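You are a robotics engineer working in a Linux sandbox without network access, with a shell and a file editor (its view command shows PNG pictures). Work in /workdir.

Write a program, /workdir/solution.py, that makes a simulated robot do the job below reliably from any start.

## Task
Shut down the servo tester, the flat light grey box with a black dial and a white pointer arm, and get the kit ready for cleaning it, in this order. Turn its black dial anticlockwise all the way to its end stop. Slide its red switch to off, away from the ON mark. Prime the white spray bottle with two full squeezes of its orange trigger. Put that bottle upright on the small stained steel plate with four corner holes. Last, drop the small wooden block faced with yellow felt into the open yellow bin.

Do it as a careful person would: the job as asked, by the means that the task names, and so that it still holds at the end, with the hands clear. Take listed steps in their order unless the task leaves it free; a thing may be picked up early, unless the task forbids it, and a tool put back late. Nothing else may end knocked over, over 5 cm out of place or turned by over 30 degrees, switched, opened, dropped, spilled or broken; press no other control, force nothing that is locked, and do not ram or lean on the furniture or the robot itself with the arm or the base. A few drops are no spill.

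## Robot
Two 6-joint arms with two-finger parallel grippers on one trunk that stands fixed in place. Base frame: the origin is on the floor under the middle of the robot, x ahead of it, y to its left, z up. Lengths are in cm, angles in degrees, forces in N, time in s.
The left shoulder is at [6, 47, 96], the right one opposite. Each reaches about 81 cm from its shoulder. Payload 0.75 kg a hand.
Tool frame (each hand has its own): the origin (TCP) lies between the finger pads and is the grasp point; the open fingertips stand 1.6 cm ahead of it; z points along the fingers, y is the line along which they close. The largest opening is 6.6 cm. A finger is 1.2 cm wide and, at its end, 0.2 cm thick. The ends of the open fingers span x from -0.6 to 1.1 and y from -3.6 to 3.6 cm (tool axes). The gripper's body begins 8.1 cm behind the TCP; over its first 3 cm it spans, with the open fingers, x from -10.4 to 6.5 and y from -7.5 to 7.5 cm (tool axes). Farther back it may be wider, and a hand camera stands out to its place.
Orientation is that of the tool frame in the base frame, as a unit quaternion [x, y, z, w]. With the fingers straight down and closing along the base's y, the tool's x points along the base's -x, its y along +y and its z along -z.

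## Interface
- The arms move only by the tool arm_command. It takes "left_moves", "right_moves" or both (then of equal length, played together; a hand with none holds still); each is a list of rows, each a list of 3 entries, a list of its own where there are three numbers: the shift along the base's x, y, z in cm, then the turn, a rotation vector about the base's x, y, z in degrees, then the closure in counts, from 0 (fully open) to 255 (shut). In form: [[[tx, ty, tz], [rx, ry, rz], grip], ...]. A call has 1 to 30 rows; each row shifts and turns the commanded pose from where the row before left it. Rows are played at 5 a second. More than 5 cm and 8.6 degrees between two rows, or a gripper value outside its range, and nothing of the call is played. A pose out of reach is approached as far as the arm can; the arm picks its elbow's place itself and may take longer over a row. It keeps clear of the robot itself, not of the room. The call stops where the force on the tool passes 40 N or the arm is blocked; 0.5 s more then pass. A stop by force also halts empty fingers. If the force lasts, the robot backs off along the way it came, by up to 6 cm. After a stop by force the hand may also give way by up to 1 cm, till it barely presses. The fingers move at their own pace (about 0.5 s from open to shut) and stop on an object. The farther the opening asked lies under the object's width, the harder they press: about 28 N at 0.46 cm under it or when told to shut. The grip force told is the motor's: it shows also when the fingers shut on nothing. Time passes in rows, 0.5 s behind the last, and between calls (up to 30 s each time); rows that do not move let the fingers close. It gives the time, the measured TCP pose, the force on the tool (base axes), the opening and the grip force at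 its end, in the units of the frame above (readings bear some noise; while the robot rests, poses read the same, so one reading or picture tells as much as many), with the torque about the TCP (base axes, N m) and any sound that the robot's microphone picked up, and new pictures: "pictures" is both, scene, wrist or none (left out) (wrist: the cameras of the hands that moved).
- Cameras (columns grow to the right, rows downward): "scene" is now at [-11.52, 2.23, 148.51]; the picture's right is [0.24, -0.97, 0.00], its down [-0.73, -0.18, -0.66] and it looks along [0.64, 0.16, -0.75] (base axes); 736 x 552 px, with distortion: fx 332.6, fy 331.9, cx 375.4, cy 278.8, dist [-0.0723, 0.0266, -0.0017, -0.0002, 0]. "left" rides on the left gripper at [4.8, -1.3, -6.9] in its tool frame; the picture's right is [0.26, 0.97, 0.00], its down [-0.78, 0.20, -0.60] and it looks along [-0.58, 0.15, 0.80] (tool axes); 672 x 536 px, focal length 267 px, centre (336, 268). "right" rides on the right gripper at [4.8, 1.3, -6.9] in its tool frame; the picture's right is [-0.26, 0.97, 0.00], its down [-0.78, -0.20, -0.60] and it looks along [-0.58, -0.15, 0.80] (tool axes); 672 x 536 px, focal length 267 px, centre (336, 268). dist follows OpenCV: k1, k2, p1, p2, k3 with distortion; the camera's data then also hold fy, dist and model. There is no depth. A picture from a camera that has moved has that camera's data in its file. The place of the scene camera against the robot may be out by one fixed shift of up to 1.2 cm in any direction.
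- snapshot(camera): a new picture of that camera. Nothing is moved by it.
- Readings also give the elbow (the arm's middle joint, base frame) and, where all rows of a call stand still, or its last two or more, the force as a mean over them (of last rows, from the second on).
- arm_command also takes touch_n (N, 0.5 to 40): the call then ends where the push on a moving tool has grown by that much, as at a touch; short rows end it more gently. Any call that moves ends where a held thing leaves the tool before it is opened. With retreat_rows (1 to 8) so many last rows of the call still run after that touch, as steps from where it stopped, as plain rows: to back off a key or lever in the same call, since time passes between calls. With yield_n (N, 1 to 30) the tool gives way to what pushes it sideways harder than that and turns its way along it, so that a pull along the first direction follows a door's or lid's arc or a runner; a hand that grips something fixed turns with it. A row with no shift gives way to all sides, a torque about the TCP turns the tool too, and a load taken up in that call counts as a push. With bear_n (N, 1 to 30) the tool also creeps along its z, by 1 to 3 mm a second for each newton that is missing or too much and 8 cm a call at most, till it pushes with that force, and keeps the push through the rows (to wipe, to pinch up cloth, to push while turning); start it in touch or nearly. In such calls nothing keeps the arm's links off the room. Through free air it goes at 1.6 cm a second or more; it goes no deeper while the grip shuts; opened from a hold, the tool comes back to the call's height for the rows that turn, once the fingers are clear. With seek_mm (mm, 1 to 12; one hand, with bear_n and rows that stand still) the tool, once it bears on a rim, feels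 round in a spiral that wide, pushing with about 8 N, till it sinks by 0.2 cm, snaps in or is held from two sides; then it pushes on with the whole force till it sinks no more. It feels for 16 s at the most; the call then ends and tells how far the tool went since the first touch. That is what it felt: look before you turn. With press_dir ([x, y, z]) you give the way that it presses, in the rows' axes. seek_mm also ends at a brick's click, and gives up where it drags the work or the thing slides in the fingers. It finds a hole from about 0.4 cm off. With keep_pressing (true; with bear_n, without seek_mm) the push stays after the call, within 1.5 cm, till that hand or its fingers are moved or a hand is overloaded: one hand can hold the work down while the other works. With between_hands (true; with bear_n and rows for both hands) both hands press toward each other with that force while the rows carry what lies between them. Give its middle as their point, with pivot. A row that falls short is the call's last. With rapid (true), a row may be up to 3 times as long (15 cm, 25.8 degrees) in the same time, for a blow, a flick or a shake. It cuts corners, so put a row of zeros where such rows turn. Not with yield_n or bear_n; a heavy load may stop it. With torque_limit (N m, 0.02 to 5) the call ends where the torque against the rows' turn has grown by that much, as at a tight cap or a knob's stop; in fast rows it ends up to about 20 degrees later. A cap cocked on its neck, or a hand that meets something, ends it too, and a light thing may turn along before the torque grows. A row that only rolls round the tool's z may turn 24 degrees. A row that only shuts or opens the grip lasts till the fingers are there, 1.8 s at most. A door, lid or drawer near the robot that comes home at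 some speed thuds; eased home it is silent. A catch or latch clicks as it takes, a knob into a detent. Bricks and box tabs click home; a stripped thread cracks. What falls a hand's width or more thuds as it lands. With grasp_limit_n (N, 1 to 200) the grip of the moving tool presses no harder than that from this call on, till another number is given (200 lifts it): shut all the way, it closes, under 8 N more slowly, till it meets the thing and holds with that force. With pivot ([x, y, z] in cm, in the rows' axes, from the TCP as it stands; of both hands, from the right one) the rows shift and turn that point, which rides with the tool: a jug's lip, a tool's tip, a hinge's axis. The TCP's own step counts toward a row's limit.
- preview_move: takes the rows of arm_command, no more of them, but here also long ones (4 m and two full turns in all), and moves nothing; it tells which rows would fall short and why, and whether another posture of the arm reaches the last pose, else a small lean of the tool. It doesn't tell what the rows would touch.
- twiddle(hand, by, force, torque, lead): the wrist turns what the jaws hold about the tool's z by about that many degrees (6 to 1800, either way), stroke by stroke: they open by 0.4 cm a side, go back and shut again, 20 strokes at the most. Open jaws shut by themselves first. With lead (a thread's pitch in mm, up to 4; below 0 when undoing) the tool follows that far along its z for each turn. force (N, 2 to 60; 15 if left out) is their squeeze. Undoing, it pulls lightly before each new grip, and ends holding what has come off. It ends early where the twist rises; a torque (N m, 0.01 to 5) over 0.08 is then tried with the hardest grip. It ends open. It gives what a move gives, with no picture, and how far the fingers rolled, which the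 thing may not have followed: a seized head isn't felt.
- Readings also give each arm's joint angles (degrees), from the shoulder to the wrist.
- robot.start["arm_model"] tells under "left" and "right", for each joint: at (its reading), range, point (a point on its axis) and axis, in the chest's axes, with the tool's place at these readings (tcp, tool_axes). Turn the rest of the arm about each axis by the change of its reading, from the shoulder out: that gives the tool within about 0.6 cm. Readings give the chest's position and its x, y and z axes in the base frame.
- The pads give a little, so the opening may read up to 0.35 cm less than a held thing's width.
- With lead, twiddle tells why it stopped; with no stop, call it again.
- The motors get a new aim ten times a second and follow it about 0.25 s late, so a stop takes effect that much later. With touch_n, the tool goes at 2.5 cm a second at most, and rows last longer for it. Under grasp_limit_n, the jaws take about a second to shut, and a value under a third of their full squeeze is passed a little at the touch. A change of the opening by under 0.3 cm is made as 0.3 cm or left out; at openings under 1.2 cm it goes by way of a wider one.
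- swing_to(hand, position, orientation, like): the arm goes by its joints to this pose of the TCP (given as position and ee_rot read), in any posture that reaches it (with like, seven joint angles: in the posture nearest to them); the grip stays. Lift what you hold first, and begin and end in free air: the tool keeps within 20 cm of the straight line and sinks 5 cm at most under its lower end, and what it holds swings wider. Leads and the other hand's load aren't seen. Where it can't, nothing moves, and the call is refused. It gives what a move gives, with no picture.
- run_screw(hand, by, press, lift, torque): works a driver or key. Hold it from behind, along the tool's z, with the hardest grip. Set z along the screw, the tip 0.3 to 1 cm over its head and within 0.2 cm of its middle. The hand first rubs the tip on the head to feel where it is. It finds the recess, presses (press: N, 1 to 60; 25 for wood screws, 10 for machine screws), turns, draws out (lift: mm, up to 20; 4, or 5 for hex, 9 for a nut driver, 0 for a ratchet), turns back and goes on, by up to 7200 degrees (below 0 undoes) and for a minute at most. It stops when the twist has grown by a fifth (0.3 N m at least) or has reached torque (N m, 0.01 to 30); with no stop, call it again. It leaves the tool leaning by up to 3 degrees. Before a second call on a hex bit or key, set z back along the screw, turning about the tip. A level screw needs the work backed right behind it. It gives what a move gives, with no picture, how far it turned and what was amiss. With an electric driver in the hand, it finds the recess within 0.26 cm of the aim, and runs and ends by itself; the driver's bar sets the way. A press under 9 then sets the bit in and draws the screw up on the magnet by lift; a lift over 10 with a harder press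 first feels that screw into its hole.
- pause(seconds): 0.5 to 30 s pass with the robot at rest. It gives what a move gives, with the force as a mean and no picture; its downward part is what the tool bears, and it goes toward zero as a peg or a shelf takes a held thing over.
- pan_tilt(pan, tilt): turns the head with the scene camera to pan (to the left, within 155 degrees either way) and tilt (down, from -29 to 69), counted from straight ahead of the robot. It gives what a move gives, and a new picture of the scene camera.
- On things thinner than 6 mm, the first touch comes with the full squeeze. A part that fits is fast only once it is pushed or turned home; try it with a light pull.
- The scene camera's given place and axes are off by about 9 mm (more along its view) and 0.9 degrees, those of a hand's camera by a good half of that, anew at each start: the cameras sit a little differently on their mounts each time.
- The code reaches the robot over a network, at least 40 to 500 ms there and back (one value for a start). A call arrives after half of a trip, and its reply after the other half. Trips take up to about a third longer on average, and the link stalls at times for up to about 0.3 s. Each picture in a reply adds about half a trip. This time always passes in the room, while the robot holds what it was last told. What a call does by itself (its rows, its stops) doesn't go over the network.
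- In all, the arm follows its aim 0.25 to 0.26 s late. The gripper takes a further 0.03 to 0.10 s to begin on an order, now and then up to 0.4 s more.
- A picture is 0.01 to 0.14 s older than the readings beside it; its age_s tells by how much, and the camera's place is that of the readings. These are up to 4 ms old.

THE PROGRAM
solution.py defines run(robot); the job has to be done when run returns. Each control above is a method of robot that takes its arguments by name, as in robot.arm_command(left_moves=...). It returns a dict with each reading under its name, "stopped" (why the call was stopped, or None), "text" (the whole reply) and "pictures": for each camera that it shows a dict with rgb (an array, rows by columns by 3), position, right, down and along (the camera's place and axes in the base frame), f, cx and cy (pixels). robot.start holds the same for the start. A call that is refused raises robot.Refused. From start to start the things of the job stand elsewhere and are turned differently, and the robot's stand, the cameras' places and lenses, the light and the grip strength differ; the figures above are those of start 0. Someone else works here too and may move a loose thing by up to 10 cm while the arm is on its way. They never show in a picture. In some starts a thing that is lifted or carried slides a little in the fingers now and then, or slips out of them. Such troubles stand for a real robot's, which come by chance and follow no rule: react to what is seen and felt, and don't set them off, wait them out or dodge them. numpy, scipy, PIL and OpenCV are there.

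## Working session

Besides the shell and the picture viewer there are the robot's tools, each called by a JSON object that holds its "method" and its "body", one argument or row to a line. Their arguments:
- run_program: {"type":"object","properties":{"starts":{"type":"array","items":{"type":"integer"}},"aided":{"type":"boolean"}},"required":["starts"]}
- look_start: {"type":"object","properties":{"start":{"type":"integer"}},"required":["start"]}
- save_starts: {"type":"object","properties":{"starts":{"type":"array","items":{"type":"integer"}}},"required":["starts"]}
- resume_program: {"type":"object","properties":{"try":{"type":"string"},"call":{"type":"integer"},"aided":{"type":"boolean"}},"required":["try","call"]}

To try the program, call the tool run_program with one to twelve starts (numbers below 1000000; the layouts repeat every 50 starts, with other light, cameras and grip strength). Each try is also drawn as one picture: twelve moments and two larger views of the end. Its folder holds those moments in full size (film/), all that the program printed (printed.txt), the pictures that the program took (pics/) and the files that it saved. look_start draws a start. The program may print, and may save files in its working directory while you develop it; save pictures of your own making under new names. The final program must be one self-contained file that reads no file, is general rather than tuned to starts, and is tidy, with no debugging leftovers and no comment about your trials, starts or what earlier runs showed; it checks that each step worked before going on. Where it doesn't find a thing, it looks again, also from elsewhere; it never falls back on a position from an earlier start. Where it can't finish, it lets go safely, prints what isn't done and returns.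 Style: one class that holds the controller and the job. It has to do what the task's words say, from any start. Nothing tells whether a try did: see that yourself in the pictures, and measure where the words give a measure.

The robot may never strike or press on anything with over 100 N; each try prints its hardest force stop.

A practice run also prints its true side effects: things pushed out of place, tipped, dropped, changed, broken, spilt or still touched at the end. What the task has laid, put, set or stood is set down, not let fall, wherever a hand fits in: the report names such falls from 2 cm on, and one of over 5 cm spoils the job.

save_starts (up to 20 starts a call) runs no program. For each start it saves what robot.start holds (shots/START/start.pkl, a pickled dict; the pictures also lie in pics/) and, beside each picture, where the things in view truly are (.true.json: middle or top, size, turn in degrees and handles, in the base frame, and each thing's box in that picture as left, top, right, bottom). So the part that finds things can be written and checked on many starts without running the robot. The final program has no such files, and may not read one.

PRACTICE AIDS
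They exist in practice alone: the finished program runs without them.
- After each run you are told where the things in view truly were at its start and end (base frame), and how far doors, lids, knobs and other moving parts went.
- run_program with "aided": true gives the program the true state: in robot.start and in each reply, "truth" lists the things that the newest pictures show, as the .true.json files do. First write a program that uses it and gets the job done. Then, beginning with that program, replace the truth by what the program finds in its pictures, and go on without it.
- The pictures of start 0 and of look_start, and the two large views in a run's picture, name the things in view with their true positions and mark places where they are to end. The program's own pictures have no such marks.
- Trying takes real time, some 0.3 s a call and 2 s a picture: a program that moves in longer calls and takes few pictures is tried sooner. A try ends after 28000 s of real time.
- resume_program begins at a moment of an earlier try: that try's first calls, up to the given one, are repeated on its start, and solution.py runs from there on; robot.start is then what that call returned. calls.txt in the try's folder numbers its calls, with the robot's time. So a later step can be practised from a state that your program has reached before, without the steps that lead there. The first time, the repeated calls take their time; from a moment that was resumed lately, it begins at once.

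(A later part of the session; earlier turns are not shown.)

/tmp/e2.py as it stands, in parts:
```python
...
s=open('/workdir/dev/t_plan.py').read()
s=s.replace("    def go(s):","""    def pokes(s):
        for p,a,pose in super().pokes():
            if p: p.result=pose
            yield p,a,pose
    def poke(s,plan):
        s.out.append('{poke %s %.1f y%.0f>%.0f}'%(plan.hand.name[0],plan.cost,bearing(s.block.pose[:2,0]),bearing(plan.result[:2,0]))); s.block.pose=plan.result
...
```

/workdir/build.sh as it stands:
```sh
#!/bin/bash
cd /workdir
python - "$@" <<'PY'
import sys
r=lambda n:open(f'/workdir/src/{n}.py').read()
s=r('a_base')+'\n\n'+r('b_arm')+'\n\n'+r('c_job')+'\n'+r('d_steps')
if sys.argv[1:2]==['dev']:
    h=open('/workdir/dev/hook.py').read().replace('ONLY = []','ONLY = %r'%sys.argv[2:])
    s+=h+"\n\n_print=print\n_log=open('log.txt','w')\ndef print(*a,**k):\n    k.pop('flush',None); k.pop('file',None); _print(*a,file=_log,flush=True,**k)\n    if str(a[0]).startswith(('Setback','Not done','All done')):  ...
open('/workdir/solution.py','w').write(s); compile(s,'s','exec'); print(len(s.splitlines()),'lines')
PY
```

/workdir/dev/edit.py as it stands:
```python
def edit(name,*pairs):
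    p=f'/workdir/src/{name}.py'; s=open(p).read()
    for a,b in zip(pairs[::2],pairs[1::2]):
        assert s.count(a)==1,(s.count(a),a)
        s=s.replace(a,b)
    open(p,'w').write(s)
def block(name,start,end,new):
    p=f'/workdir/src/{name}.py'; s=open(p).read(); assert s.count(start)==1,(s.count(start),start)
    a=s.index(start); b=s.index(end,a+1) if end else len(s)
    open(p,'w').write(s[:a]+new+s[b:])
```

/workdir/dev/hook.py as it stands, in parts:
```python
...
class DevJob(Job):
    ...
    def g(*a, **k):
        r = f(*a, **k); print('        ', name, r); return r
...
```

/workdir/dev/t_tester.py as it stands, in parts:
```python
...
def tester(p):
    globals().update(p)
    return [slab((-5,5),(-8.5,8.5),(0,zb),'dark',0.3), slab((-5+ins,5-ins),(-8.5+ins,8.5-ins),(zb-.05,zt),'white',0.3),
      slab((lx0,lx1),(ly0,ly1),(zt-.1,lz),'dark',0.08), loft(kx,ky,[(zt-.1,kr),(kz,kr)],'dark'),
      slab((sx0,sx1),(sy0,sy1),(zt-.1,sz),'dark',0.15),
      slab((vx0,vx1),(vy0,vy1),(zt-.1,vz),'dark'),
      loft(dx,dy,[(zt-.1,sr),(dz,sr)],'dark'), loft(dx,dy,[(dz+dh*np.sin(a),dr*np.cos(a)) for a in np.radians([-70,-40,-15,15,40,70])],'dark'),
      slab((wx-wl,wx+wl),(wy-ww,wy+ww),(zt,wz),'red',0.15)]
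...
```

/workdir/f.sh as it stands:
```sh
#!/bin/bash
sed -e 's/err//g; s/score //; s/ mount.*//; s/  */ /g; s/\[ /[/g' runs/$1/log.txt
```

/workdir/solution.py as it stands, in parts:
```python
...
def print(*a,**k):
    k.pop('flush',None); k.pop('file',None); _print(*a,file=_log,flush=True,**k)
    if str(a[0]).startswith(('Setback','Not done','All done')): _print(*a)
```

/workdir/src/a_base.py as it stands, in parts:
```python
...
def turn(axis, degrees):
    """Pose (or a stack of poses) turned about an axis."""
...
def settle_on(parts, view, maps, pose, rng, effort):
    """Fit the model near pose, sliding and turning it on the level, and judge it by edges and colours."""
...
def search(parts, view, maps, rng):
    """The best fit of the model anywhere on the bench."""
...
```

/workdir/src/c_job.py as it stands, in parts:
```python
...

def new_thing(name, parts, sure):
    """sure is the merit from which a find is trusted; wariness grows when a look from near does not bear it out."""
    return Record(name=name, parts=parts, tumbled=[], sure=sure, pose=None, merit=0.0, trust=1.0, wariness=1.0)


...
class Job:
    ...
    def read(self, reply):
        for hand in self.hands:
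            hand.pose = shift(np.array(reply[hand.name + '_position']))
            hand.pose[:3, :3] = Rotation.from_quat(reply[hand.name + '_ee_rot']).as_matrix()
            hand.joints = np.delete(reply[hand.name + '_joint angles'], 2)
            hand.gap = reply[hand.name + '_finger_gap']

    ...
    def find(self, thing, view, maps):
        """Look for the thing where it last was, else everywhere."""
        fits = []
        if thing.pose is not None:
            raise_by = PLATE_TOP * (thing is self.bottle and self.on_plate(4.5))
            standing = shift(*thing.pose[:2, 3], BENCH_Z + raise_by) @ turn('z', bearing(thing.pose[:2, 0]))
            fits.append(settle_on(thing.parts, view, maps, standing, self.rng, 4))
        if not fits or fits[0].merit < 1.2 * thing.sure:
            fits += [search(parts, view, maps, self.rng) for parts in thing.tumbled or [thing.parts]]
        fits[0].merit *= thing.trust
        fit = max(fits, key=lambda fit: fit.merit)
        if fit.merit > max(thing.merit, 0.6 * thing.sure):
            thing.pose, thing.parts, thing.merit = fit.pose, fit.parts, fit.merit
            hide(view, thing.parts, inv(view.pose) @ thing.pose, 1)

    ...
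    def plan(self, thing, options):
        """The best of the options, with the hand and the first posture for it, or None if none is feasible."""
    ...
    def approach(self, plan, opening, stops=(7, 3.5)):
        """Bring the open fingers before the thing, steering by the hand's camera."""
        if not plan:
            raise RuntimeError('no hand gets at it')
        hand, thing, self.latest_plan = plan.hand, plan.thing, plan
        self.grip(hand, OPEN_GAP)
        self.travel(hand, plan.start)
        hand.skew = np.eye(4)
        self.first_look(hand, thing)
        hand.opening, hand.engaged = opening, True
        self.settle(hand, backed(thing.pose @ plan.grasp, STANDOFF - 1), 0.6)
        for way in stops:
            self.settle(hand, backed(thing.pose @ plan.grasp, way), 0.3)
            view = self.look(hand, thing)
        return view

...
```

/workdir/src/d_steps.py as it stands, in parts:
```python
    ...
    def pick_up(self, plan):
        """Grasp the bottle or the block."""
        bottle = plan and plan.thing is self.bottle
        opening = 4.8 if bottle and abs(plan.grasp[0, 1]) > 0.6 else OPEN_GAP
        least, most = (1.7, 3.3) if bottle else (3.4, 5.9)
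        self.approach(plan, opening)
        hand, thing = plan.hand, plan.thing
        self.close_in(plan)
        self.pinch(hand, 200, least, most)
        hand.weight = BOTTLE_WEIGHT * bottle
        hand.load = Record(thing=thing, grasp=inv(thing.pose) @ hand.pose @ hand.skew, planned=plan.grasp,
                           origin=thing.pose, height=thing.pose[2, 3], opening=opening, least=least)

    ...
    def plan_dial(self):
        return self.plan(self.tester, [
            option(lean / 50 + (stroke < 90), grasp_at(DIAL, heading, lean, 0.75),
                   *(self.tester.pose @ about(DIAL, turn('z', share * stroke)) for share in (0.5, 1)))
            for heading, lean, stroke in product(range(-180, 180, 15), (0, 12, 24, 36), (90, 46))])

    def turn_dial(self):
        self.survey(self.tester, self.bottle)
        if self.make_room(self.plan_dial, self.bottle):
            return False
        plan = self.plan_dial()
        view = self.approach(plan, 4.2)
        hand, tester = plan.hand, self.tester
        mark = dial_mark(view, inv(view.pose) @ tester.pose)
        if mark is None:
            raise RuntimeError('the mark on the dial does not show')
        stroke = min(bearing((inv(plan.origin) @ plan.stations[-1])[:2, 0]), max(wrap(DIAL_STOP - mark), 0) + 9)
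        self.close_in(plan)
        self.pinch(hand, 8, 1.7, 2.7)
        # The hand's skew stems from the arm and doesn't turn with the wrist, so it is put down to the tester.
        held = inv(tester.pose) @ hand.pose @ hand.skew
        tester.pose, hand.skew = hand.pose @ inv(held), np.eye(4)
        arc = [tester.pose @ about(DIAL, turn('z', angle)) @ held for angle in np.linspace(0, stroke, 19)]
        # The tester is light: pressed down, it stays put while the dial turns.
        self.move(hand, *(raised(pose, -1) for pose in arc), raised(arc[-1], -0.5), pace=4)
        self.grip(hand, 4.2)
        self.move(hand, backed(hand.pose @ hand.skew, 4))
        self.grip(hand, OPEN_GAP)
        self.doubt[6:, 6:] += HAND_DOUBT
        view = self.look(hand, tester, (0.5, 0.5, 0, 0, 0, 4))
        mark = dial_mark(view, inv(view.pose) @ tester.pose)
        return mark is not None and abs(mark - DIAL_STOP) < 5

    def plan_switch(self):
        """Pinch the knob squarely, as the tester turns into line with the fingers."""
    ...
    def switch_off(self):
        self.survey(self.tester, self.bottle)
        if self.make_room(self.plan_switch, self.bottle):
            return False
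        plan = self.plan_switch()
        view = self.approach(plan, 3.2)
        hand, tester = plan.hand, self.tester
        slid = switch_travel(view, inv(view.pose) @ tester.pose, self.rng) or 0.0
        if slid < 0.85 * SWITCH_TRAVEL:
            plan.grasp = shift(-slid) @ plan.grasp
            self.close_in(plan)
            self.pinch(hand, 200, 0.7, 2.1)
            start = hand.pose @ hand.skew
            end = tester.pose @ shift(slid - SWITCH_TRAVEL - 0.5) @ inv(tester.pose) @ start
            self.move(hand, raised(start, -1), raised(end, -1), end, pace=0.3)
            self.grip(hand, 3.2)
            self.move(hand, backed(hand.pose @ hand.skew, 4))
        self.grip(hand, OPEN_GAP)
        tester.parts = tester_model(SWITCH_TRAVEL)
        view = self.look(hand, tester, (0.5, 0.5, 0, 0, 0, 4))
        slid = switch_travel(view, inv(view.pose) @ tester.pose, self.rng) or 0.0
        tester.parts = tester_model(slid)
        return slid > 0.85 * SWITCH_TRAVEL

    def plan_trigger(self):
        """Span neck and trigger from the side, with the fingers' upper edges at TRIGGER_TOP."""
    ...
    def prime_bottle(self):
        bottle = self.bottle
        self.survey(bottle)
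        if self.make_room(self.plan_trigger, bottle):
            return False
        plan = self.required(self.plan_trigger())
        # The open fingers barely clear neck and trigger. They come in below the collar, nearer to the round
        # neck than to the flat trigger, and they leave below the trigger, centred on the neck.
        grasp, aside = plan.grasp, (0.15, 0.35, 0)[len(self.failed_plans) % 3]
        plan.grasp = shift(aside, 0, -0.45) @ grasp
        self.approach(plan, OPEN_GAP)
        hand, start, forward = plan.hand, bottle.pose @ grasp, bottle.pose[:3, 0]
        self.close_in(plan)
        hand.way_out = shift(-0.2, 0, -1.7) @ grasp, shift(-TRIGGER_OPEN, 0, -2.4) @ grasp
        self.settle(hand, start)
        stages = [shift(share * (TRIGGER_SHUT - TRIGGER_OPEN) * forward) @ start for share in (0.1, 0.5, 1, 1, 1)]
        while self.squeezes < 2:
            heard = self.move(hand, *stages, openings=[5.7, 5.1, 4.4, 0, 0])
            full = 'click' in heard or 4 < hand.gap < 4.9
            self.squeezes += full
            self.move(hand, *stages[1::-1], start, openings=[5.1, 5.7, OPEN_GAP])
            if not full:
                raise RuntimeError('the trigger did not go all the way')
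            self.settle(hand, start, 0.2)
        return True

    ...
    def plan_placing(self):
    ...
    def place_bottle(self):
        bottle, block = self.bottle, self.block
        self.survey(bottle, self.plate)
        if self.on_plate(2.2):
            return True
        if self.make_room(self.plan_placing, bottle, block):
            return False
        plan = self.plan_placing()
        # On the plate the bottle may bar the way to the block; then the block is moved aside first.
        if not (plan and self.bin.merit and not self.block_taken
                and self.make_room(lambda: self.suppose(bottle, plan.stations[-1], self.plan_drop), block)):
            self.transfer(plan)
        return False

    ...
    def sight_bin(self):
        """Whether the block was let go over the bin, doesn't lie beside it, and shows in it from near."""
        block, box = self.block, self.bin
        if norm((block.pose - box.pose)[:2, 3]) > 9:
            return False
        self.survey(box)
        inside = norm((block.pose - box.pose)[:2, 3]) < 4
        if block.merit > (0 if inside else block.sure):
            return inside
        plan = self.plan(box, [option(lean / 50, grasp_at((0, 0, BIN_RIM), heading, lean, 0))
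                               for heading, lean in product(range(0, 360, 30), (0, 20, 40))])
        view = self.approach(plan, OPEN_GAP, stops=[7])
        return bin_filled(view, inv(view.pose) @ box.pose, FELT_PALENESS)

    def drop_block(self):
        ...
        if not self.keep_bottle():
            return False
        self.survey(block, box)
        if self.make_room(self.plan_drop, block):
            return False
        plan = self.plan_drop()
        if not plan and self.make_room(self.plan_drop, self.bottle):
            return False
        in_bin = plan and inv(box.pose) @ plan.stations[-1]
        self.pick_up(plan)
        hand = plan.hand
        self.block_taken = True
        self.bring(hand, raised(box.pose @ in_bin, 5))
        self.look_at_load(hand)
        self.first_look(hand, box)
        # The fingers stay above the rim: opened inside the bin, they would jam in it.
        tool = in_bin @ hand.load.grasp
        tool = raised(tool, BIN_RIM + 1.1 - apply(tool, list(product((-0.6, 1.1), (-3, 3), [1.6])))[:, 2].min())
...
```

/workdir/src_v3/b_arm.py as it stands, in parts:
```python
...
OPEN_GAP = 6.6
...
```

```bash
cd /workdir && python - <<'EOF'
import sys; sys.path.insert(0,'dev')
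from edit import *
edit('c_job','''        if not plan:
            raise RuntimeError('no hand gets at it')
        hand, thing, self.latest_plan''','''        hand, thing, self.latest_plan''',
'''def new_thing(''','''def required(plan):
    if not plan:
        raise RuntimeError('no hand gets at it')
    return plan


def new_thing(''',
'''            fits.append(settle_on(thing.parts, view, maps, standing, self.rng, 4))
''','''            fits.append(max((settle_on(thing.parts, view, maps, standing @ turn('z', change), self.rng, 4)
                             for change in ((0, -35, 35) if thing is self.bottle else [0])), key=lambda fit: fit.merit))
''')
edit('d_steps','self.required(self.plan_trigger())','required(self.plan_trigger())',
'bottle = plan and plan.thing is self.bottle','bottle = plan.thing is self.bottle',
'        plan = self.plan_dial()\n','        plan = required(self.plan_dial())\n',
'        plan = self.plan_switch()\n','        plan = required(self.plan_switch())\n',
'        plan = self.plan_placing()\n','        plan = required(self.plan_placing())\n',
'''        if not (plan and self.bin.merit and''','''        if not (self.bin.merit and''',
'''        in_bin = plan and inv(box.pose) @ plan.stations[-1]
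''','''        in_bin = inv(box.pose) @ required(plan).stations[-1]
''','view = self.approach(plan, OPEN_GAP, stops=[7])','view = self.approach(required(plan), OPEN_GAP, stops=[7])')
EOF
./build.sh dev
```

```text
1591 lines
```

{"method": "run_program", "body": {
  "starts": [52,67,68,70,71,75],
  "aided": true
}}

```text
start 52: the program ran to its end; ended at 287 s after 223 calls; force stops 0; side effects: none; picture: runs/036_start52/film.png
truly, at the start (base frame, cm): servo dial middle [52.4, -41.1, 94.3], turned to 80.0 degrees (shut 0.0, open 120.0); servo tester switch middle [50.6, -37.6, 93.8], slid to 1.0 (shut 0.0, open 1.0); flux remover bottle trigger middle [55.4, -26.0, 108.0], turned to -0.0 degrees (shut 0.0, open 20.0); flux remover bottle middle [56.9, -28.7, 101.2], turned -61.0 degrees; steel plate middle [57.0, -3.0, 90.2], turned -90.0 degrees; felt block middle [45.6, 0.6, 91.8], turned 73.0 degrees; parts bin middle [55.8, 21.4, 92.6], turned -28.0 degrees; vice screw bar middle [33.6, 62.0, 94.6], turned to 0.0 degrees (shut 0.0, open 200.0); vice jaw middle [41.1, 62.0, 97.0], slid to 0.0 (shut 0.0, open 8.0); sanding block middle [49.0, 41.0, 91.5], turned -85.0 degrees; printed panel middle [62.0, 41.0, 90.6], turned -87.0 degrees
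truly, at the end (base frame, cm): servo dial middle [48.3, -41.0, 94.3], turned to 0.0 degrees (shut 0.0, open 120.0); servo tester switch middle [45.2, -37.7, 93.8], slid to 0.0 (shut 0.0, open 1.0); flux remover bottle trigger middle [55.7, 2.0, 108.5], turned to -0.0 degrees (shut 0.0, open 20.0); flux remover bottle middle [56.8, -0.8, 101.7], turned -68.0 degrees; steel plate middle [57.0, -3.0, 90.2], turned -90.0 degrees; felt block middle [56.4, 21.3, 92.2], turned 168.0 degrees; parts bin middle [55.8, 21.5, 92.6], turned -27.0 degrees; vice screw bar middle [33.6, 62.0, 94.6], turned to 0.0 degrees (shut 0.0, open 200.0); vice jaw middle [41.1, 62.0, 97.0], slid to 0.0 (shut 0.0, open 8.0); servo horn middle [49.7, -48.5, 95.8], turned to -60.0 degrees (shut -70.0, open 70.0); sweep key middle [45.6, -44.3, 93.4], slid to -0.0 (shut 0.0, open 0.2); servo tester middle [49.2, -44.8, 92.7], turned -85.0 degrees; sanding block middle [49.0, 41.0, 91.5], turned -85.0 degrees; printed panel middle [62.0, 41.0, 90.6], turned -87.0 degrees
truly, parts that move: servo dial turns from 0 (shut) to 120 (open) degrees: 80 at the start, 0 to 80.2 on the way, 0 at the end; servo tester switch slides from 0 (shut) to 10 (open) mm: 10 at the start, -0 to 10 on the way, 0 at the end; flux remover bottle trigger turns from 0 (shut) to 20 (open) degrees: -0 at the start, -0 to 20 on the way, -0 at the end; vice screw bar turns from 0 (shut) to 200 (open) degrees: 0 at the start, 0 to 0 on the way, 0 at the end; vice jaw slides from 0 (shut) to 80 (open) mm: 0 at the start, 0 to 0 on the way, 0 at the end; servo horn turns from -70 (shut) to 70 (open) degrees: 20 at the start, -60 to 20.1 on the way, -60 at the end; sweep key slides from 0 (shut) to 2 (open) mm: -0 at the start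, -0 to -0 on the way, -0 at the end; test key slides from 0 (shut) to 2 (open) mm: -0 at the start, -0 to -0 on the way, -0 at the end
All done.

start 67: the program ran to its end; ended at 209 s after 183 calls; force stops 0; side effects: none; picture: runs/036_start67/film.png
truly, at the start (base frame, cm): servo dial middle [57.4, -26.1, 94.3], turned to 80.0 degrees (shut 0.0, open 120.0); servo tester switch middle [55.6, -22.6, 93.8], slid to 1.0 (shut 0.0, open 1.0); flux remover bottle trigger middle [47.6, 0.6, 108.0], turned to -0.0 degrees (shut 0.0, open 20.0); flux remover bottle middle [47.5, 3.6, 101.2], turned 92.0 degrees; steel plate middle [61.1, 1.8, 90.2], turned 123.0 degrees; felt block middle [50.6, 15.4, 91.8], turned -7.0 degrees; parts bin middle [52.4, 34.2, 92.6], turned -123.0 degrees; wire brush middle [51.5, -82.0, 92.0], turned -88.0 degrees
truly, at the end (base frame, cm): servo dial middle [56.3, -27.3, 94.3], turned to 0.0 degrees (shut 0.0, open 120.0); servo tester switch middle [53.0, -24.3, 93.8], slid to -0.0 (shut 0.0, open 1.0); flux remover bottle trigger middle [64.3, -3.0, 108.5], turned to -0.0 degrees (shut 0.0, open 20.0); flux remover bottle middle [64.1, 0.0, 101.7], turned 94.0 degrees; steel plate middle [61.1, 1.8, 90.2], turned 123.0 degrees; felt block middle [53.0, 34.5, 92.2], turned 56.0 degrees; parts bin middle [52.4, 34.2, 92.6], turned -123.0 degrees; vice screw bar middle [38.6, 77.0, 94.6], turned to 0.0 degrees (shut 0.0, open 200.0); vice jaw middle [46.1, 77.0, 97.0], slid to 0.0 (shut 0.0, open 8.0); sanding block middle [54.0, 56.0, 91.5], turned -85.0 degrees; servo horn middle [58.5, -34.6, 95.8], turned to -60.0 degrees (shut -70.0, open 70.0); sweep key middle [54.0, -30.8, 93.4],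 slid to -0.0 (shut 0.0, open 0.2)
truly, parts that move: servo dial turns from 0 (shut) to 120 (open) degrees: 80 at the start, 0 to 80 on the way, 0 at the end; servo tester switch slides from 0 (shut) to 10 (open) mm: 10 at the start, -0 to 10 on the way, -0 at the end; flux remover bottle trigger turns from 0 (shut) to 20 (open) degrees: -0 at the start, -0 to 20 on the way, -0 at the end; servo horn turns from -70 (shut) to 70 (open) degrees: 20 at the start, -60 to 20 on the way, -60 at the end; sweep key slides from 0 (shut) to 2 (open) mm: -0 at the start, -0 to -0 on the way, -0 at the end; vice screw bar turns from 0 (shut) to 200 (open) degrees: 0 at the start, 0 to 0 on the way, 0 at the end; vice jaw slides from 0 (shut) to 80 (open) mm: 0 at the start, 0 to 0 on the way, 0 at the end; test key slides from 0 (shut) to 2 (open) mm: -0 at the start, -0 to -0 on the way, -0 at the end
All done.

start 68: the program ran to its end; ended at 254 s after 179 calls; force stops 0; side effects: none; picture: runs/036_start68/film.png
truly, at the start (base frame, cm): servo dial middle [47.4, -26.1, 94.3], turned to 80.0 degrees (shut 0.0, open 120.0); servo tester switch middle [45.6, -22.6, 93.8], slid to 1.0 (shut 0.0, open 1.0); flux remover bottle trigger middle [52.8, -13.6, 108.0], turned to -0.0 degrees (shut 0.0, open 20.0); flux remover bottle middle [51.3, -10.9, 101.2], turned 120.0 degrees; steel plate middle [52.0, 12.0, 90.2], turned -90.0 degrees; felt block middle [38.7, 17.4, 91.8], turned 70.0 degrees; parts bin middle [50.6, 27.4, 92.6], turned 80.0 degrees; sweep key middle [44.5, -29.2, 93.4], slid to -0.0 (shut 0.0, open 0.2); servo horn middle [48.6, -34.8, 95.8], turned to 20.1 degrees (shut -70.0, open 70.0); servo tester middle [48.0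, -30.0, 92.7], turned -90.0 degrees
truly, at the end (base frame, cm): servo dial middle [46.6, -26.1, 94.3], turned to 0.0 degrees (shut 0.0, open 120.0); servo tester switch middle [43.6, -22.8, 93.8], slid to -0.0 (shut 0.0, open 1.0); flux remover bottle trigger middle [55.3, 10.4, 108.5], turned to -0.0 degrees (shut 0.0, open 20.0); flux remover bottle middle [52.5, 11.5, 101.7], turned 158.0 degrees; steel plate middle [52.0, 12.0, 90.2], turned -90.0 degrees; felt block middle [50.8, 27.5, 92.2], turned -87.0 degrees; parts bin middle [50.6, 27.4, 92.6], turned 80.0 degrees; sanding block middle [44.0, 56.0, 91.5], turned -85.0 degrees; vice jaw middle [36.1, 77.0, 97.0], slid to 0.0 (shut 0.0, open 8.0); vice screw bar middle [28.6, 77.0, 94.6], turned to 0.0 degrees (shut 0.0, open 200.0); servo horn middle [47.9, -33.7, 95.8], turned to -60.0 degrees (shut -70.0, open 70.0); sweep key middle [43.8, -29.4, 93.4], slid to -0.0 (shut 0.0, open 0.2); servo tester middle [47.4, -30.0, 92.7], turned -87.0 degrees; printed panel middle [57.0, 56.0, 90.6], turned -87.0 degrees; spare fuse middle [63.0, -50.5, 91.8], turned -90.0 degrees; spare fuse middle [63.0, -55.0, 91.8], turned -90.0 degrees
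truly, parts that move: servo dial turns from 0 (shut) to 120 (open) degrees: 80 at the start, 0 to 80 on the way, 0 at the end; servo tester switch slides from 0 (shut) to 10 (open) mm: 10 at the start, -0 to 10 on the way, -0 at the end; flux remover bottle trigger turns from 0 (shut) to 20 (open) degrees: -0 at the start, -0 to 20 on the way, -0 at the end; sweep key slides from 0 (shut) to 2 (open) mm: -0 at the start, -0 to -0 on the way, -0 at the end; servo horn turns from -70 (shut) to 70 (open) degrees: 20.1 at the start, -60 to 20.1 on the way, -60 at the end; test key slides from 0 (shut) to 2 (open) mm: -0 at the start, -0 to -0 on the way, -0 at the end; vice jaw slides from 0 (shut) to 80 (open) mm: 0 at the start, 0 to 0 on the way, 0 at the end; vice screw bar turns from 0 (shut) to 200 (open) degrees: 0 at the start, 0 to 0 on the way, 0 at the end
Setback (drop the block into the bin): stopped in row 1 (left hand): the held thing left the tool; the commanded pose is now the measured one
All done.

start 70: the program ran to its end; ended at 219 s after 190 calls; force stops 0; side effects: none; picture: runs/036_start70/film.png
truly, at the start (base frame, cm): servo dial middle [42.4, -31.1, 94.3], turned to 80.0 degrees (shut 0.0, open 120.0); servo tester switch middle [40.6, -27.6, 93.8], slid to 1.0 (shut 0.0, open 1.0); flux remover bottle trigger middle [38.9, -17.0, 108.0], turned to -0.0 degrees (shut 0.0, open 20.0); flux remover bottle middle [39.5, -13.9, 101.2], turned 80.0 degrees; steel plate middle [48.5, 4.4, 90.2], turned 93.0 degrees; felt block middle [41.5, 17.1, 91.8], turned 38.0 degrees; parts bin middle [35.3, 32.0, 92.6], turned -160.0 degrees; sweep key middle [39.5, -34.2, 93.4], slid to -0.0 (shut 0.0, open 0.2);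 servo tester middle [43.0, -35.0, 92.7], turned -90.0 degrees; servo horn middle [43.6, -39.8, 95.8], turned to 20.0 degrees (shut -70.0, open 70.0); drive gear middle [60.5, 15.0, 90.7], turned -90.0 degrees; screwdriver middle [65.6, -17.3, 90.6], turned -119.0 degrees
truly, at the end (base frame, cm): servo dial middle [42.3, -31.1, 94.3], turned to 0.0 degrees (shut 0.0, open 120.0); servo tester switch middle [39.5, -27.7, 93.8], slid to -0.0 (shut 0.0, open 1.0); flux remover bottle trigger middle [50.4, -0.2, 108.5], turned to -0.0 degrees (shut 0.0, open 20.0); flux remover bottle middle [49.7, 2.8, 101.7], turned 103.0 degrees; steel plate middle [48.5, 4.4, 90.2], turned 93.0 degrees; felt block middle [36.4, 31.8, 92.2], turned 13.0 degrees; parts bin middle [35.3, 32.0, 92.6], turned -160.0 degrees; sanding block middle [39.0, 51.0, 91.5], turned -85.0 degrees; vice jaw middle [31.1, 72.0, 97.0], slid to 0.0 (shut 0.0, open 8.0); servo horn middle [43.2, -38.8, 95.8], turned to -60.0 degrees (shut -70.0, open 70.0); vice screw bar middle [23.6, 72.0, 94.6], turned to 0.0 degrees (shut 0.0, open 200.0); sweep key middle [39.4, -34.3, 93.4], slid to -0.0 (shut 0.0, open 0.2); servo tester middle [42.9, -35.0, 92.7], turned -89.0 degrees; printed panel middle [52.0, 51.0, 90.6], turned -87.0 degrees; test key middle [57.9, -46.0, 93.0], slid to -0.0 (shut 0.0, open 0.2); spare fuse middle [58.0, -55.5, 91.8], turned -90.0 degrees
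truly, parts that move: servo dial turns from 0 (shut) to 120 (open) degrees: 80 at the start, 0 to 80.2 on the way, 0 at the end; servo tester switch slides from 0 (shut) to 10 (open) mm: 10 at the start, -0 to 10 on the way, -0 at the end; flux remover bottle trigger turns from 0 (shut) to 20 (open) degrees: -0 at the start, -0 to 20 on the way, -0 at the end; sweep key slides from 0 (shut) to 2 (open) mm: -0 at the start, -0 to -0 on the way, -0 at the end; servo horn turns from -70 (shut) to 70 (open) degrees: 20 at the start, -60 to 20.1 on the way, -60 at the end; test key slides from 0 (shut) to 2 (open) mm: -0 at the start, -0 to -0 on the way, -0 at the end; vice jaw slides from 0 (shut) to 80 (open) mm: 0 at the start, 0 to 0 on the way, 0 at the end; vice screw bar turns from 0 (shut) to 200 (open) degrees: 0 at the start, 0 to 0 on the way, 0 at the end
All done.

start 71: the program ran to its end; ended at 303 s after 257 calls; force stops 0; side effects: none; picture: runs/036_start71/film.png
truly, at the start (base frame, cm): servo dial middle [47.4, -36.1, 94.3], turned to 80.0 degrees (shut 0.0, open 120.0); servo tester switch middle [45.6, -32.6, 93.8], slid to 1.0 (shut 0.0, open 1.0); flux remover bottle trigger middle [57.5, -21.3, 108.0], turned to -0.0 degrees (shut 0.0, open 20.0); flux remover bottle middle [54.7, -20.0, 101.2], turned 156.0 degrees; steel plate middle [48.4, -4.7, 90.2], turned 27.0 degrees; felt block middle [39.5, 14.8, 91.8], turned 104.0 degrees; parts bin middle [48.5, 27.0, 92.6], turned -157.0 degrees; sanding block middle [44.0, 46.0, 91.5], turned -85.0 degrees; vice jaw middle [36.1, 67.0, 97.0], slid to 0.0 (shut 0.0, open 8.0); sweep key middle [44.5, -39.2, 93.4], slid to -0.0 (shut 0.0, open 0.2); vice screw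 bar middle [28.6, 67.0, 94.6], turned to 0.0 degrees (shut 0.0, open 200.0); servo horn middle [48.6, -44.8, 95.8], turned to 20.1 degrees (shut -70.0, open 70.0); servo tester middle [48.0, -40.0, 92.7], turned -90.0 degrees; printed panel middle [57.0, 46.0, 90.6], turned -87.0 degrees; servo middle [65.7, 48.0, 92.0], turned -96.0 degrees; servo middle [65.7, 55.5, 92.0], turned -88.0 degrees
truly, at the end (base frame, cm): servo dial middle [46.8, -36.0, 94.3], turned to 0.0 degrees (shut 0.0, open 120.0); servo tester switch middle [43.9, -32.6, 93.8], slid to -0.0 (shut 0.0, open 1.0); flux remover bottle middle [49.3, -4.5, 101.7], turned 176.0 degrees; steel plate middle [48.4, -4.7, 90.2], turned 27.0 degrees; felt block middle [49.0, 27.0, 92.2], turned 29.0 degrees; parts bin middle [48.5, 27.0, 92.6], turned -157.0 degrees; vice jaw middle [36.1, 67.0, 97.0], slid to 0.0 (shut 0.0, open 8.0); vice screw bar middle [28.6, 67.0, 94.6], turned to 0.0 degrees (shut 0.0, open 200.0); servo horn middle [47.9, -43.6, 95.8], turned to -60.0 degrees (shut -70.0, open 70.0); sanding block middle [44.0, 46.0, 91.5], turned -85.0 degrees; sweep key middle [44.0, -39.2, 93.4], slid to -0.0 (shut 0.0, open 0.2); servo tester middle [47.6, -39.9, 92.7], turned -88.0 degrees; printed panel middle [57.0, 46.0, 90.6], turned -87.0 degrees; test key middle [62.9, -51.0, 93.0], slid to -0.0 (shut 0.0, open 0.2); spare fuse middle [63.0, -60.5, 91.8], turned -90.0 degrees
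truly, parts that move: servo dial turns from 0 (shut) to 120 (open) degrees: 80 at the start, -0 to 81.1 on the way, 0 at the end; servo tester switch slides from 0 (shut) to 10 (open) mm: 10 at the start, -0 to 10 on the way, -0 at the end; flux remover bottle trigger turns from 0 (shut) to 20 (open) degrees: -0 at the start, -0 to 20 on the way, -0 at the end; vice jaw slides from 0 (shut) to 80 (open) mm: 0 at the start, 0 to 0 on the way, 0 at the end; sweep key slides from 0 (shut) to 2 (open) mm: -0 at the start, -0 to -0 on the way, -0 at the end; vice screw bar turns from 0 (shut) to 200 (open) degrees: 0 at the start, 0 to 0 on the way, 0 at the end; servo horn turns from -70 (shut) to 70 (open) degrees: 20.1 at the start, -60 to 20.9 on the way, -60 at the end; test key slides from 0 (shut) to 2 (open) mm: -0 at the start, -0 to -0 on the way, -0 at the end
Setback (turn the dial to its stop): stopped in row 3 (right hand): the held thing left the tool; the commanded pose is now the measured one
Setback (turn the dial to its stop): stopped in row 4 (right hand): the held thing left the tool; the commanded pose is now the measured one
Setback (drop the block into the bin): the block is not where it was
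All done.

start 75: the program ran to its end; ended at 182 s after 161 calls; force stops 0; side effects: none; picture: runs/036_start75/film.png
truly, at the start (base frame, cm): servo dial middle [57.4, -26.1, 94.3], turned to 80.0 degrees (shut 0.0, open 120.0); servo tester switch middle [55.6, -22.6, 93.8], slid to 1.0 (shut 0.0, open 1.0); flux remover bottle trigger middle [54.8, -1.3, 108.0], turned to -0.0 degrees (shut 0.0, open 20.0); flux remover bottle middle [51.9, -2.4, 101.2], turned -159.0 degrees; steel plate middle [62.0, 12.0, 90.2], turned -90.0 degrees; felt block middle [52.0, 17.1, 91.8], turned 128.0 degrees; parts bin middle [61.1, 32.9, 92.6], turned 11.0 degrees; sweep key middle [54.5, -29.2, 93.4], slid to -0.0 (shut 0.0, open 0.2); servo horn middle [58.6, -34.8, 95.8], turned to 20.1 degrees (shut -70.0, open 70.0); servo tester middle [58.0, -30.0, 92.7], turned -90.0 degrees
truly, at the end (base frame, cm): servo dial middle [57.1, -25.7, 94.3], turned to 0.0 degrees (shut 0.0, open 120.0); servo tester switch middle [54.2, -22.3, 93.8], slid to -0.0 (shut 0.0, open 1.0); flux remover bottle trigger middle [64.0, 15.7, 108.5], turned to -0.0 degrees (shut 0.0, open 20.0); flux remover bottle middle [62.4, 13.1, 101.7], turned -123.0 degrees; steel plate middle [62.0, 12.0, 90.2], turned -90.0 degrees; felt block middle [60.7, 33.2, 92.2], turned -167.0 degrees; parts bin middle [61.1, 32.9, 92.6], turned 11.0 degrees; vice screw bar middle [38.6, 77.0, 94.6], turned to 0.0 degrees (shut 0.0, open 200.0); sanding block middle [54.0, 56.0, 91.5], turned -85.0 degrees; vice jaw middle [46.1, 77.0, 97.0], slid to 0.0 (shut 0.0, open 8.0); servo horn middle [58.1, -33.3, 95.8], turned to -60.0 degrees (shut -70.0, open 70.0); sweep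 key middle [54.2, -28.9, 93.4], slid to -0.0 (shut 0.0, open 0.2)
truly, parts that move: servo dial turns from 0 (shut) to 120 (open) degrees: 80 at the start, -0 to 80.3 on the way, 0 at the end; servo tester switch slides from 0 (shut) to 10 (open) mm: 10 at the start, -0 to 10 on the way, -0 at the end; flux remover bottle trigger turns from 0 (shut) to 20 (open) degrees: -0 at the start, -0 to 20 on the way, -0 at the end; sweep key slides from 0 (shut) to 2 (open) mm: -0 at the start, -0 to -0 on the way, -0 at the end; servo horn turns from -70 (shut) to 70 (open) degrees: 20.1 at the start, -60 to 20.1 on the way, -60 at the end; vice jaw slides from 0 (shut) to 80 (open) mm: 0 at the start, 0 to 0 on the way, 0 at the end; vice screw bar turns from 0 (shut) to 200 (open) degrees: 0 at the start, 0 to 0 on the way, 0 at the end; test key slides from 0 (shut) to 2 (open) mm: -0 at the start, -0 to -0 on the way, -0 at the end
Setback (turn the dial to its stop): the tester is 4 cm from where it seemed to be
All done.
```

```bash
cd /workdir; ./f.sh 036_start52 | awk '/== turn/{p=1} /== prime/{p=0} p' | grep -v "survey\|load \|carried" | cut -c1-140; echo; ./f.sh 036_start67 | awk '/== put the/{p=1} /== drop/{p=0} p' | grep -v "load " | cut -c1-200; echo;  ./f.sh 036_start71 | awk '/== turn/{p=1} /== slide/{p=0} p' | grep -v "survey\|load " | cut -c1-140
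```

```text
 4.4 [3] == turn the dial to its stop
 5.7 [5] plan tester right flip 1 cost 0.87 heading -15 lean 36 [18. -7. 107. -25. 51. 44.] goal [58. -41.]
 13.8 [9] look tester 0.46 seen 0.99 (0.2 -0.8 -0.0 y-1 t0) d [-1.91 0.02 -0. -1.21] skew [-0.4 -0.6 0.2 2. -0.4 -3.1]
 16.6 [12] look tester 0.40 seen 0.90 (0.1 -0.9 -0.0 y-1 t0) d [-0.07 -0.06 0. 0.16] skew [-0.4 -0.6 0.2 2.1 -0.4 -3.3]
 18.2 [14] look tester 0.38 seen 0.85 (0.1 -0.9 -0.0 y-1 t0) d [-0.03 -0. -0. 0.02] skew [-0.4 -0.7 0.2 2.2 -0.3 -3.5]
 dial_mark -19.5
 21.1 [16] closed in, miss [-0.03 0.02 -0.01] [-0.2 0.3 0.1] 
 24.5 [18] pinch gap 2.35
 [19] heard : click
 [20] heard : click
 32.6 [23] look tester 0.51 seen 0.98 (0.2 0.7 -0.2 y-4 t4) d [0.08 0.46 0.01 2.14] skew [-0.1 0. 0.6 0.7 -3.2 -0.4]
 dial_mark 58.5
 32.6 [23] -> True
 38.5 [26] == slide the switch to off
 38.5 [27] plan tester right flip 1 cost 0.53 heading 3 lean 24 [14. -8. 102. -5. 63. 13.] goal [52. -46.]
 41.6 [30] look tester 0.46 seen 0.98 (-0.2 -0.8 -0.0 y-2 t0) d [-0.31 -0.01 -0.01 -2.12] skew [0. -0.7 -0.2 1.9 0.4 -1.7]
 44.8 [33] look tester 0.39 seen 0.88 (-0.3 -0.8 -0.0 y-2 t0) d [-0.08 -0.02 -0. 0.11] skew [-0. -0.7 -0.1 2. 0.4 -2. ]
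 46.7 [35] look tester 0.34 seen 0.78 (-0.3 -0.8 -0.0 y-2 t0) d [-0.03 0.01 0. 0.04] skew [0. -0.7 -0.1 2. 0.5 -2.1]
 switch_travel 0.0056424542061501715
 49.5 [37] closed in, miss [0.03 0.03 0.05] [-0. -0. 0.1] 
 51.7 [39] pinch gap 1.52
 [40] MOVED tester [52.7 -45. 92.7] > [51.3 -45. 92.7] yaw -87.0 > -86.0 0
 54.9 [40] slow move miss [-0.01 -0.01 -0.09] gap 1.52
 58.0 [44] look tester 0.29 seen 0.86 (0.2 -0.8 -0.0 y-3 t0) d [-0.99 -0.01 0. -0.33] skew [-0.2 -0.6 -0.1 1.8 0.1 -2.4]
 switch_travel 0.07584394739437628
 58.0 [44] -> False
 62.6 [46] == slide the switch to off
 62.6 [47] plan tester right flip 1 cost 0.48 heading 3 lean 24 [15. -12. 105. -6. 63. 14.] goal [50. -46.]
 65.8 [50] look tester 0.47 seen 0.97 (-0.3 -0.8 -0.0 y-3 t0) d [0.04 0.04 -0.01 -2.17] skew [0.1 -0.7 -0.2 1.9 0.4 -1.6]
 68.5 [53] look tester 0.40 seen 0.88 (-0.3 -0.9 -0.0 y-3 t0) d [-0.05 -0.05 -0. 0.07] skew [0.1 -0.7 -0.2 2.1 0.4 -1.8]
 70.4 [55] look tester 0.32 seen 0.76 (-0.3 -0.9 -0.0 y-3 t0) d [-0.01 0.01 0. -0.05] skew [0.1 -0.7 -0.2 2.1 0.5 -2. ]
 switch_travel -0.06451457043381725
 73.2 [57] closed in, miss [0.09 0.03 0.06] [-0.1 -0.2 -0. ] 
 75.4 [59] pinch gap 1.52
 [60] MOVED tester [51.3 -45. 92.7] > [49.9 -44.9 92.7] yaw -86.0 > -86.0 1
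 78.9 [60] slow move miss [-0.13 -0.08 -0.1 ] gap 1.52
 82.1 [64] look tester 0.29 seen 0.86 (0.1 -0.9 -0.0 y-3 t0) d [-0.98 0.03 0. 0.09] skew [-0.2 -0.7 -0.1 2. 0.1 -2.2]
 switch_travel 0.09820923391260772
 82.1 [64] -> False
 86.8 [66] == slide the switch to off
 86.8 [67] plan tester right flip 1 cost 0.15 heading -86 lean 0 [11. 11. 74. -0. 96. 98.] goal [48. -46.]
 92.6 [72] look tester 0.55 seen 0.94 (-0.4 -0.8 -0.0 y-3 t0) d [-0.08 0.12 -0. -2.32] skew [-0.6 -0.2 -0.1 0.7 -1.7 -0.5]
 95.5 [75] look tester 0.53 seen 0.80 (-0.5 -0.8 -0.0 y-3 t0) d [-0.06 -0.01 -0. 0.02] skew [-0.7 -0.2 -0.1 0.7 -1.8 -0.7]
 97.1 [77] look tester 0.53 seen 0.78 (-0.5 -0.8 -0.0 y-3 t0) d [-0.02 -0. -0. -0.05] skew [-0.6 -0.2 -0.1 0.7 -1.8 -0.8]
 switch_travel 0.024111266106538187
102.1 [82] closed in, miss [0.03 0.04 0.07] [0.1 -0.4 -0.1] 
104.3 [84] pinch gap 1.1
 [85] heard : click
107.6 [85] slow move miss [0.12 -0.07 -0.13] gap 1.1
110.8 [89] look tester 0.52 seen 0.91 (-0.4 -0.9 -0.0 y-3 t0) d [-0.49 0.06 0. 0.31] skew [-0.7 -0.1 -0.1 0.5 -1.9 -0.8]
 switch_travel 0.9931199399343165
110.8 [89] -> True

130.1 [112] == put the bottle on the plate
130.1 [113] survey 0.6s bottle 0.43 (0.5 0.9 0.0 y1 t0) block 0.95 (0.1 1.9 0.0 y-1 t0) bin 0.81 (0.2 3.1 0.0 y0 t0) tester 0.47 (-0.3 -0.0 0.0 y-0 t0) plate 0.46 (3.4 -0.0 0.0 y-90 t0)
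130.1 [113] plan bottle left flip 1 cost 1.38 heading -26 lean 88 [65. 4. 126. -126. 52. 141.] goal [64. 2.]
137.4 [119] look bottle 0.64 seen 0.98 (0.6 1.1 -0.0 y1 t0) d [-0.24 0.12 -0. 0.03] skew [-0.5 -0.1 0. 0.3 -1.2 2. ]
140.2 [122] look bottle 0.67 seen 0.85 (0.6 1.1 0.0 y1 t0) d [-0.01 0.02 0.02 -0.12] skew [-0.3 -0.1 -0. 0.3 -1.6 2.1]
141.7 [124] look bottle 0.58 seen 0.73 (0.5 1.1 0.0 y1 t0) d [0.03 -0.12 0. 0.18] skew [-0.3 -0.1 0.1 0.4 -1.7 2.1]
146.3 [129] closed in, miss [0. 0.12 0.02] [-0.1 0. -0.3] true [47.8 3.2 101.2] yaw 93.0 tilt 0
148.8 [131] pinch gap 2.57
 [132] MOVED bottle [47.8 3.1 101.3] > [48.6 1.9 103.8] yaw 93.0 > 93.0 1
150.2 [132] carried, miss [0.78 -1.27 0.08] [-0.36 0.32 -0.56] q [19.6 96.7] F [-7.8, 10.4, -9.4]
150.2 [132] lifted 2.6 gap 2.57
 [133] MOVED bottle [48.6 1.9 103.8] > [64.2 0.4 105.4] yaw 93.0 > 95.0 0
154.2 [133] carried, miss [-0.13 0.28 1.46] [-0.95 -0.92 0.4 ] q [41.7 56.3] F [-19.7, 14.0, -2.9]
 [135] MOVED bottle [64.2 0.4 105.4] > [64.2 0.2 103.2] yaw 95.0 > 95.0 1
155.9 [135] carried, miss [0.07 -0.04 -0.12] [0.24 -0.1 -0.14] q [43. 57.8] F [3.2, -1.2, 0.8]
156.8 [136] carried, miss [-0. -0.05 -0.02] [0.09 -0.07 -0.14] q [43.1 58.5] F [2.4, -1.3, 0.9]
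 [137] MOVED bottle [64.1 0.2 102.7] > [64.1 0. 101.7] yaw 95.0 > 94.0 0
158.1 [137] slow move miss [0.06 0.1 -0.73] gap 2.57
159.1 [138] -> False
173.2 [151] == put the bottle on the plate
173.2 [152] survey 1.5s bottle 0.49 (1.6 1.2 0.5 y1 t0) block 0.97 (0.2 2.1 0.0 y-1 t0) bin 0.72 (0.2 3.4 0.0 y0 t0) tester 0.42 (-0.3 0.2 0.0 y-0 t0) plate 0.25 (3.4 0.2 0.0 y90 t0)
173.2 [152] -> True

 4.4 [3] == turn the dial to its stop
 5.7 [5] plan tester right flip 1 cost 0.04 heading -121 lean 0 [15. 11. 73. -0. 96. 136.] goal [50. -36.]
 15.9 [11] look tester 0.55 seen 0.88 (-0.7 0.1 -0.0 y-2 t0) d [0.43 0.27 -0. -0.24] skew [-0. -0.6 -0. 1.7 0.1 0. ]
 19.9 [15] look tester 0.51 seen 0.79 (-0.7 0.2 -0.0 y-1 t0) d [-0.01 0.11 -0. 0.3 ] skew [-0. -0.7 -0.1 1.9 0.2 0.1]
 21.4 [17] look tester 0.50 seen 0.76 (-0.7 0.2 -0.0 y-1 t0) d [0.01 0.03 -0. 0.09] skew [-0.1 -0.7 -0.1 1.9 0.2 0.1]
 dial_mark -19.5
 24.7 [20] closed in, miss [-0.03 0.06 0.02] [-0.2 0.2 0.4] 
 27.8 [22] pinch gap 2.35
 [23] STOPPED stopped in row 3 (right hand): the held thing left the tool; the commanded pose is now the measured one [([47.39, -36.41, 94.8
Setback (turn the dial to its stop): stopped in row 3 (right hand): the held thing left the tool; the commanded pose is now the measured one
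 37.5 [29] == turn the dial to its stop
 37.5 [30] plan tester right flip 1 cost 0.13 heading -47 lean 0 [15. 13. 70. -0. 97. 61.] goal [51. -35.]
 42.3 [34] look tester 0.59 seen 0.98 (-0.3 0.1 -0.0 y-2 t0) d [0.41 -0.09 -0. -0.05] skew [0.4 -0. -0.1 -0.1 0.9 0. ]
 47.0 [39] look tester 0.58 seen 0.83 (-0.3 0.1 -0.0 y-1 t0) d [0.01 0.05 -0. 0.21] skew [0.3 -0. -0.1 -0.1 0.9 0. ]
 48.5 [41] look tester 0.55 seen 0.77 (-0.3 0.1 -0.0 y-1 t0) d [0. 0.01 -0. 0.15] skew [0.3 -0.1 -0.1 -0.1 0.9 0.1]
 dial_mark -13.5
 50.9 [43] closed in, miss [-0.05 0.03 -0.04] [-0.2 0.1 -0.2] 
 54.2 [45] pinch gap 2.35
 [46] STOPPED stopped in row 4 (right hand): the held thing left the tool; the commanded pose is now the measured one [([47.83, -36.39, 94.8
Setback (turn the dial to its stop): stopped in row 4 (right hand): the held thing left the tool; the commanded pose is now the measured one
 [47] heard : click
 61.9 [50] == turn the dial to its stop
 61.9 [51] plan tester right flip 1 cost 0.22 heading 74 lean 0 [15. 14. 69. 0. 97. -59.] goal [51. -35.]
 66.9 [55] look tester 0.55 seen 0.99 (0.0 0.5 -0.0 y-1 t0) d [0.27 0.25 -0. -0.23] skew [-0.4 0.2 -0.1 -0.4 -1.3 -0. ]
 71.9 [60] look tester 0.53 seen 0.92 (0.1 0.5 -0.0 y-1 t0) d [0.04 0.08 -0. 0.13] skew [-0.4 0.1 -0.1 -0.3 -1.4 0. ]
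 73.4 [62] look tester 0.51 seen 0.85 (0.1 0.6 -0.0 y-1 t0) d [0.02 0.06 -0. 0.11] skew [-0.5 0.1 -0.1 -0.2 -1.6 0.1]
 dial_mark -1.5
 75.9 [64] closed in, miss [0.02 0.11 0.05] [-0. -0.3 -0.1] 
 79.5 [66] pinch gap 2.21
 [67] heard : click
 87.2 [71] look tester 0.55 seen 0.94 (-0.4 -0.4 0.0 y-1 t2) d [-0.39 -0.32 -0. 0.81] skew [0.1 0.2 -0. -1. -1.8 -0. ]
 dial_mark 60.0
 87.2 [71] -> True
```

```bash
cd /workdir && cat > dev/sw.py <<'EOF'
import re,glob,sys
for f in sorted(glob.glob('runs/0[3-9]*/log.txt')):
    if int(f[5:8])<int(sys.argv[1]): continue
    t=open(f).read()
    for seg in re.split(r'== slide',t.split('== prime')[0])[1:]:
        p=re.search(r'cost ([\d.]+) heading (-?\d+) lean (\d+)',seg); g=re.search(r'pinch gap ([\d.]+)',seg); s=re.findall(r'switch_travel ([-\d.e]+)',seg); m=re.search(r'slow move miss (\[.*?\])',seg)
        d=re.findall(r'look tester.*? d \[\s*([-\d.]+)\s+([-\d.]+)',seg)
        if g: print(f[5:-8],'h',p[2],'lean',p[3],'gap',g[1],'slid %.2f'%float(s[-1]),'d',d[-1],m and m[1])
EOF
python dev/sw.py 33; ./f.sh 036_start67 | grep -o "\[[0-9]*\] survey\|plate [0-9.]* (.*" | paste - - | head -12
```

```text
033_start13 h 74 lean 36 gap 1.09 slid -0.01 d ('-1.15', '-0.2') [ 0.06  0.27 -0.16]
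033_start15 h 90 lean 36 gap 1.1 slid 0.94 d ('-0.35', '-0.03') [-0.12  0.08 -0.01]
033_start19 h 9 lean 24 gap 1.51 slid 1.00 d ('-0.43', '0.16') [ 0.21  0.03 -0.  ]
033_start23 h -1 lean 36 gap 1.51 slid 0.95 d ('-0.27', '-0.01') [-0.17 -0.02  0.01]
033_start24 h 13 lean 24 gap 1.52 slid 0.95 d ('-0.36', '-0.04') [-0.05  0.05 -0.02]
033_start6 h 6 lean 12 gap 1.52 slid 1.00 d ('-0.3', '0.04') [-0.1  -0.05 -0.06]
034_start13 h 91 lean 36 gap 1.09 slid 0.89 d ('-0.5', '-0.09') [ 0.03  0.14 -0.1 ]
034_start15 h 91 lean 36 gap 1.1 slid 0.96 d ('-0.37', '-0.02') [-0.06  0.04 -0.07]
034_start19 h 1 lean 24 gap 1.51 slid 1.00 d ('-0.46', '0.05') [ 0.15  0.04 -0.04]
034_start24 h 1 lean 36 gap 1.52 slid 0.91 d ('-0.2', '-0.09') [-0.18  0.08  0.01]
035_start13 h 91 lean 36 gap 1.09 slid 0.89 d ('-0.49', '-0.05') [ 0.05  0.05 -0.1 ]
035_start51 h 96 lean 36 gap 1.12 slid 0.98 d ('-0.52', '-0.37') [-0.11  0.13 -0.  ]
035_start52 h 2 lean 24 gap 1.5 slid 0.98 d ('-0.29', '-0.02') [-0.14 -0.02 -0.07]
035_start53 h -89 lean 0 gap 1.09 slid 1.00 d ('-0.4', '0.03') [-0.05 -0.07 -0.31]
035_start54 h 7 lean 0 gap 1.5 slid 0.92 d ('-0.33', '0.06') [ 0.08  0.02 -0.18]
035_start58 h -89 lean 0 gap 1.11 slid 1.00 d ('-0.37', '-0.03') [ 0.05  0.16 -0.07]
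035_start59 h 2 lean 24 gap 1.51 slid 0.04 d ('-0.99', '-0.1') [-0.19 -0.   -0.02]
035_start59 h 2 lean 24 gap 1.51 slid 0.99 d ('-0.56', '-0.') [ 0.12  0.02 -0.14]
035_start61 h -89 lean 0 gap 1.1 slid 0.99 d ('-0.26', '0.01') [-0.08  0.03 -0.03]
036_start52 h 3 lean 24 gap 1.52 slid 0.08 d ('-0.99', '-0.01') [-0.01 -0.01 -0.09]
036_start52 h 3 lean 24 gap 1.52 slid 0.10 d ('-0.98', '0.03') [-0.13 -0.08 -0.1 ]
036_start52 h -86 lean 0 gap 1.1 slid 0.99 d ('-0.49', '0.06') [ 0.12 -0.07 -0.13]
036_start67 h 10 lean 24 gap 1.51 slid 0.99 d ('-0.44', '-0.14') [ 0.    0.08 -0.03]
036_start68 h 1 lean 24 gap 1.52 slid 0.99 d ('-0.33', '0.07') [ 0.01  0.04 -0.01]
036_start70 h 91 lean 36 gap 1.11 slid 0.95 d ('-0.33', '-0.02') [-0.03  0.05 -0.1 ]
036_start71 h -91 lean 0 gap 1.08 slid 0.98 d ('-0.31', '0.09') [ 0.15 -0.04  0.02]
036_start75 h 0 lean 24 gap 1.51 slid 1.01 d ('-0.34', '-0.05') [-0.06  0.08 -0.04]
[5] survey	plate 0.30 (6.1 0.8 0.0 y-89 t0)
[29] survey	plate 0.37 (4.2 -0.3 0.0 y-90 t0)
[51] survey	plate 0.37 (3.8 -0.6 0.0 y-90 t0)
[76] survey	plate 0.36 (3.9 -0.6 0.0 y-90 t0)
[113] survey	plate 0.46 (3.4 -0.0 0.0 y-90 t0)
[152] survey	plate 0.25 (3.4 0.2 0.0 y90 t0)
[153] survey	plate 0.23 (3.4 0.1 0.0 y90 t0)
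[154] survey	plate 0.22 (3.4 0.1 0.0 y90 t0)
[183] survey	plate 0.25 (3.2 -1.5 0.0 y90 t0)
```

```bash
cd /workdir && rm -f m.png && python - <<'EOF'
import cv2,glob,numpy as np
fs=sorted(glob.glob('/workdir/runs/036_start67/pics/*_scene.png')); print([f[-13:-10] for f in fs])
ims=[cv2.resize(cv2.imread(f)[190:370,250:450],None,fx=2.8,fy=2.8,interpolation=cv2.INTER_CUBIC) for f in (fs[2],fs[-1])]
cv2.imwrite('/workdir/m.png',np.hstack(ims))
EOF
```

```text
['000', '004', '005', '034', '060', '089', '131', '175', '176', '177', '209']
```

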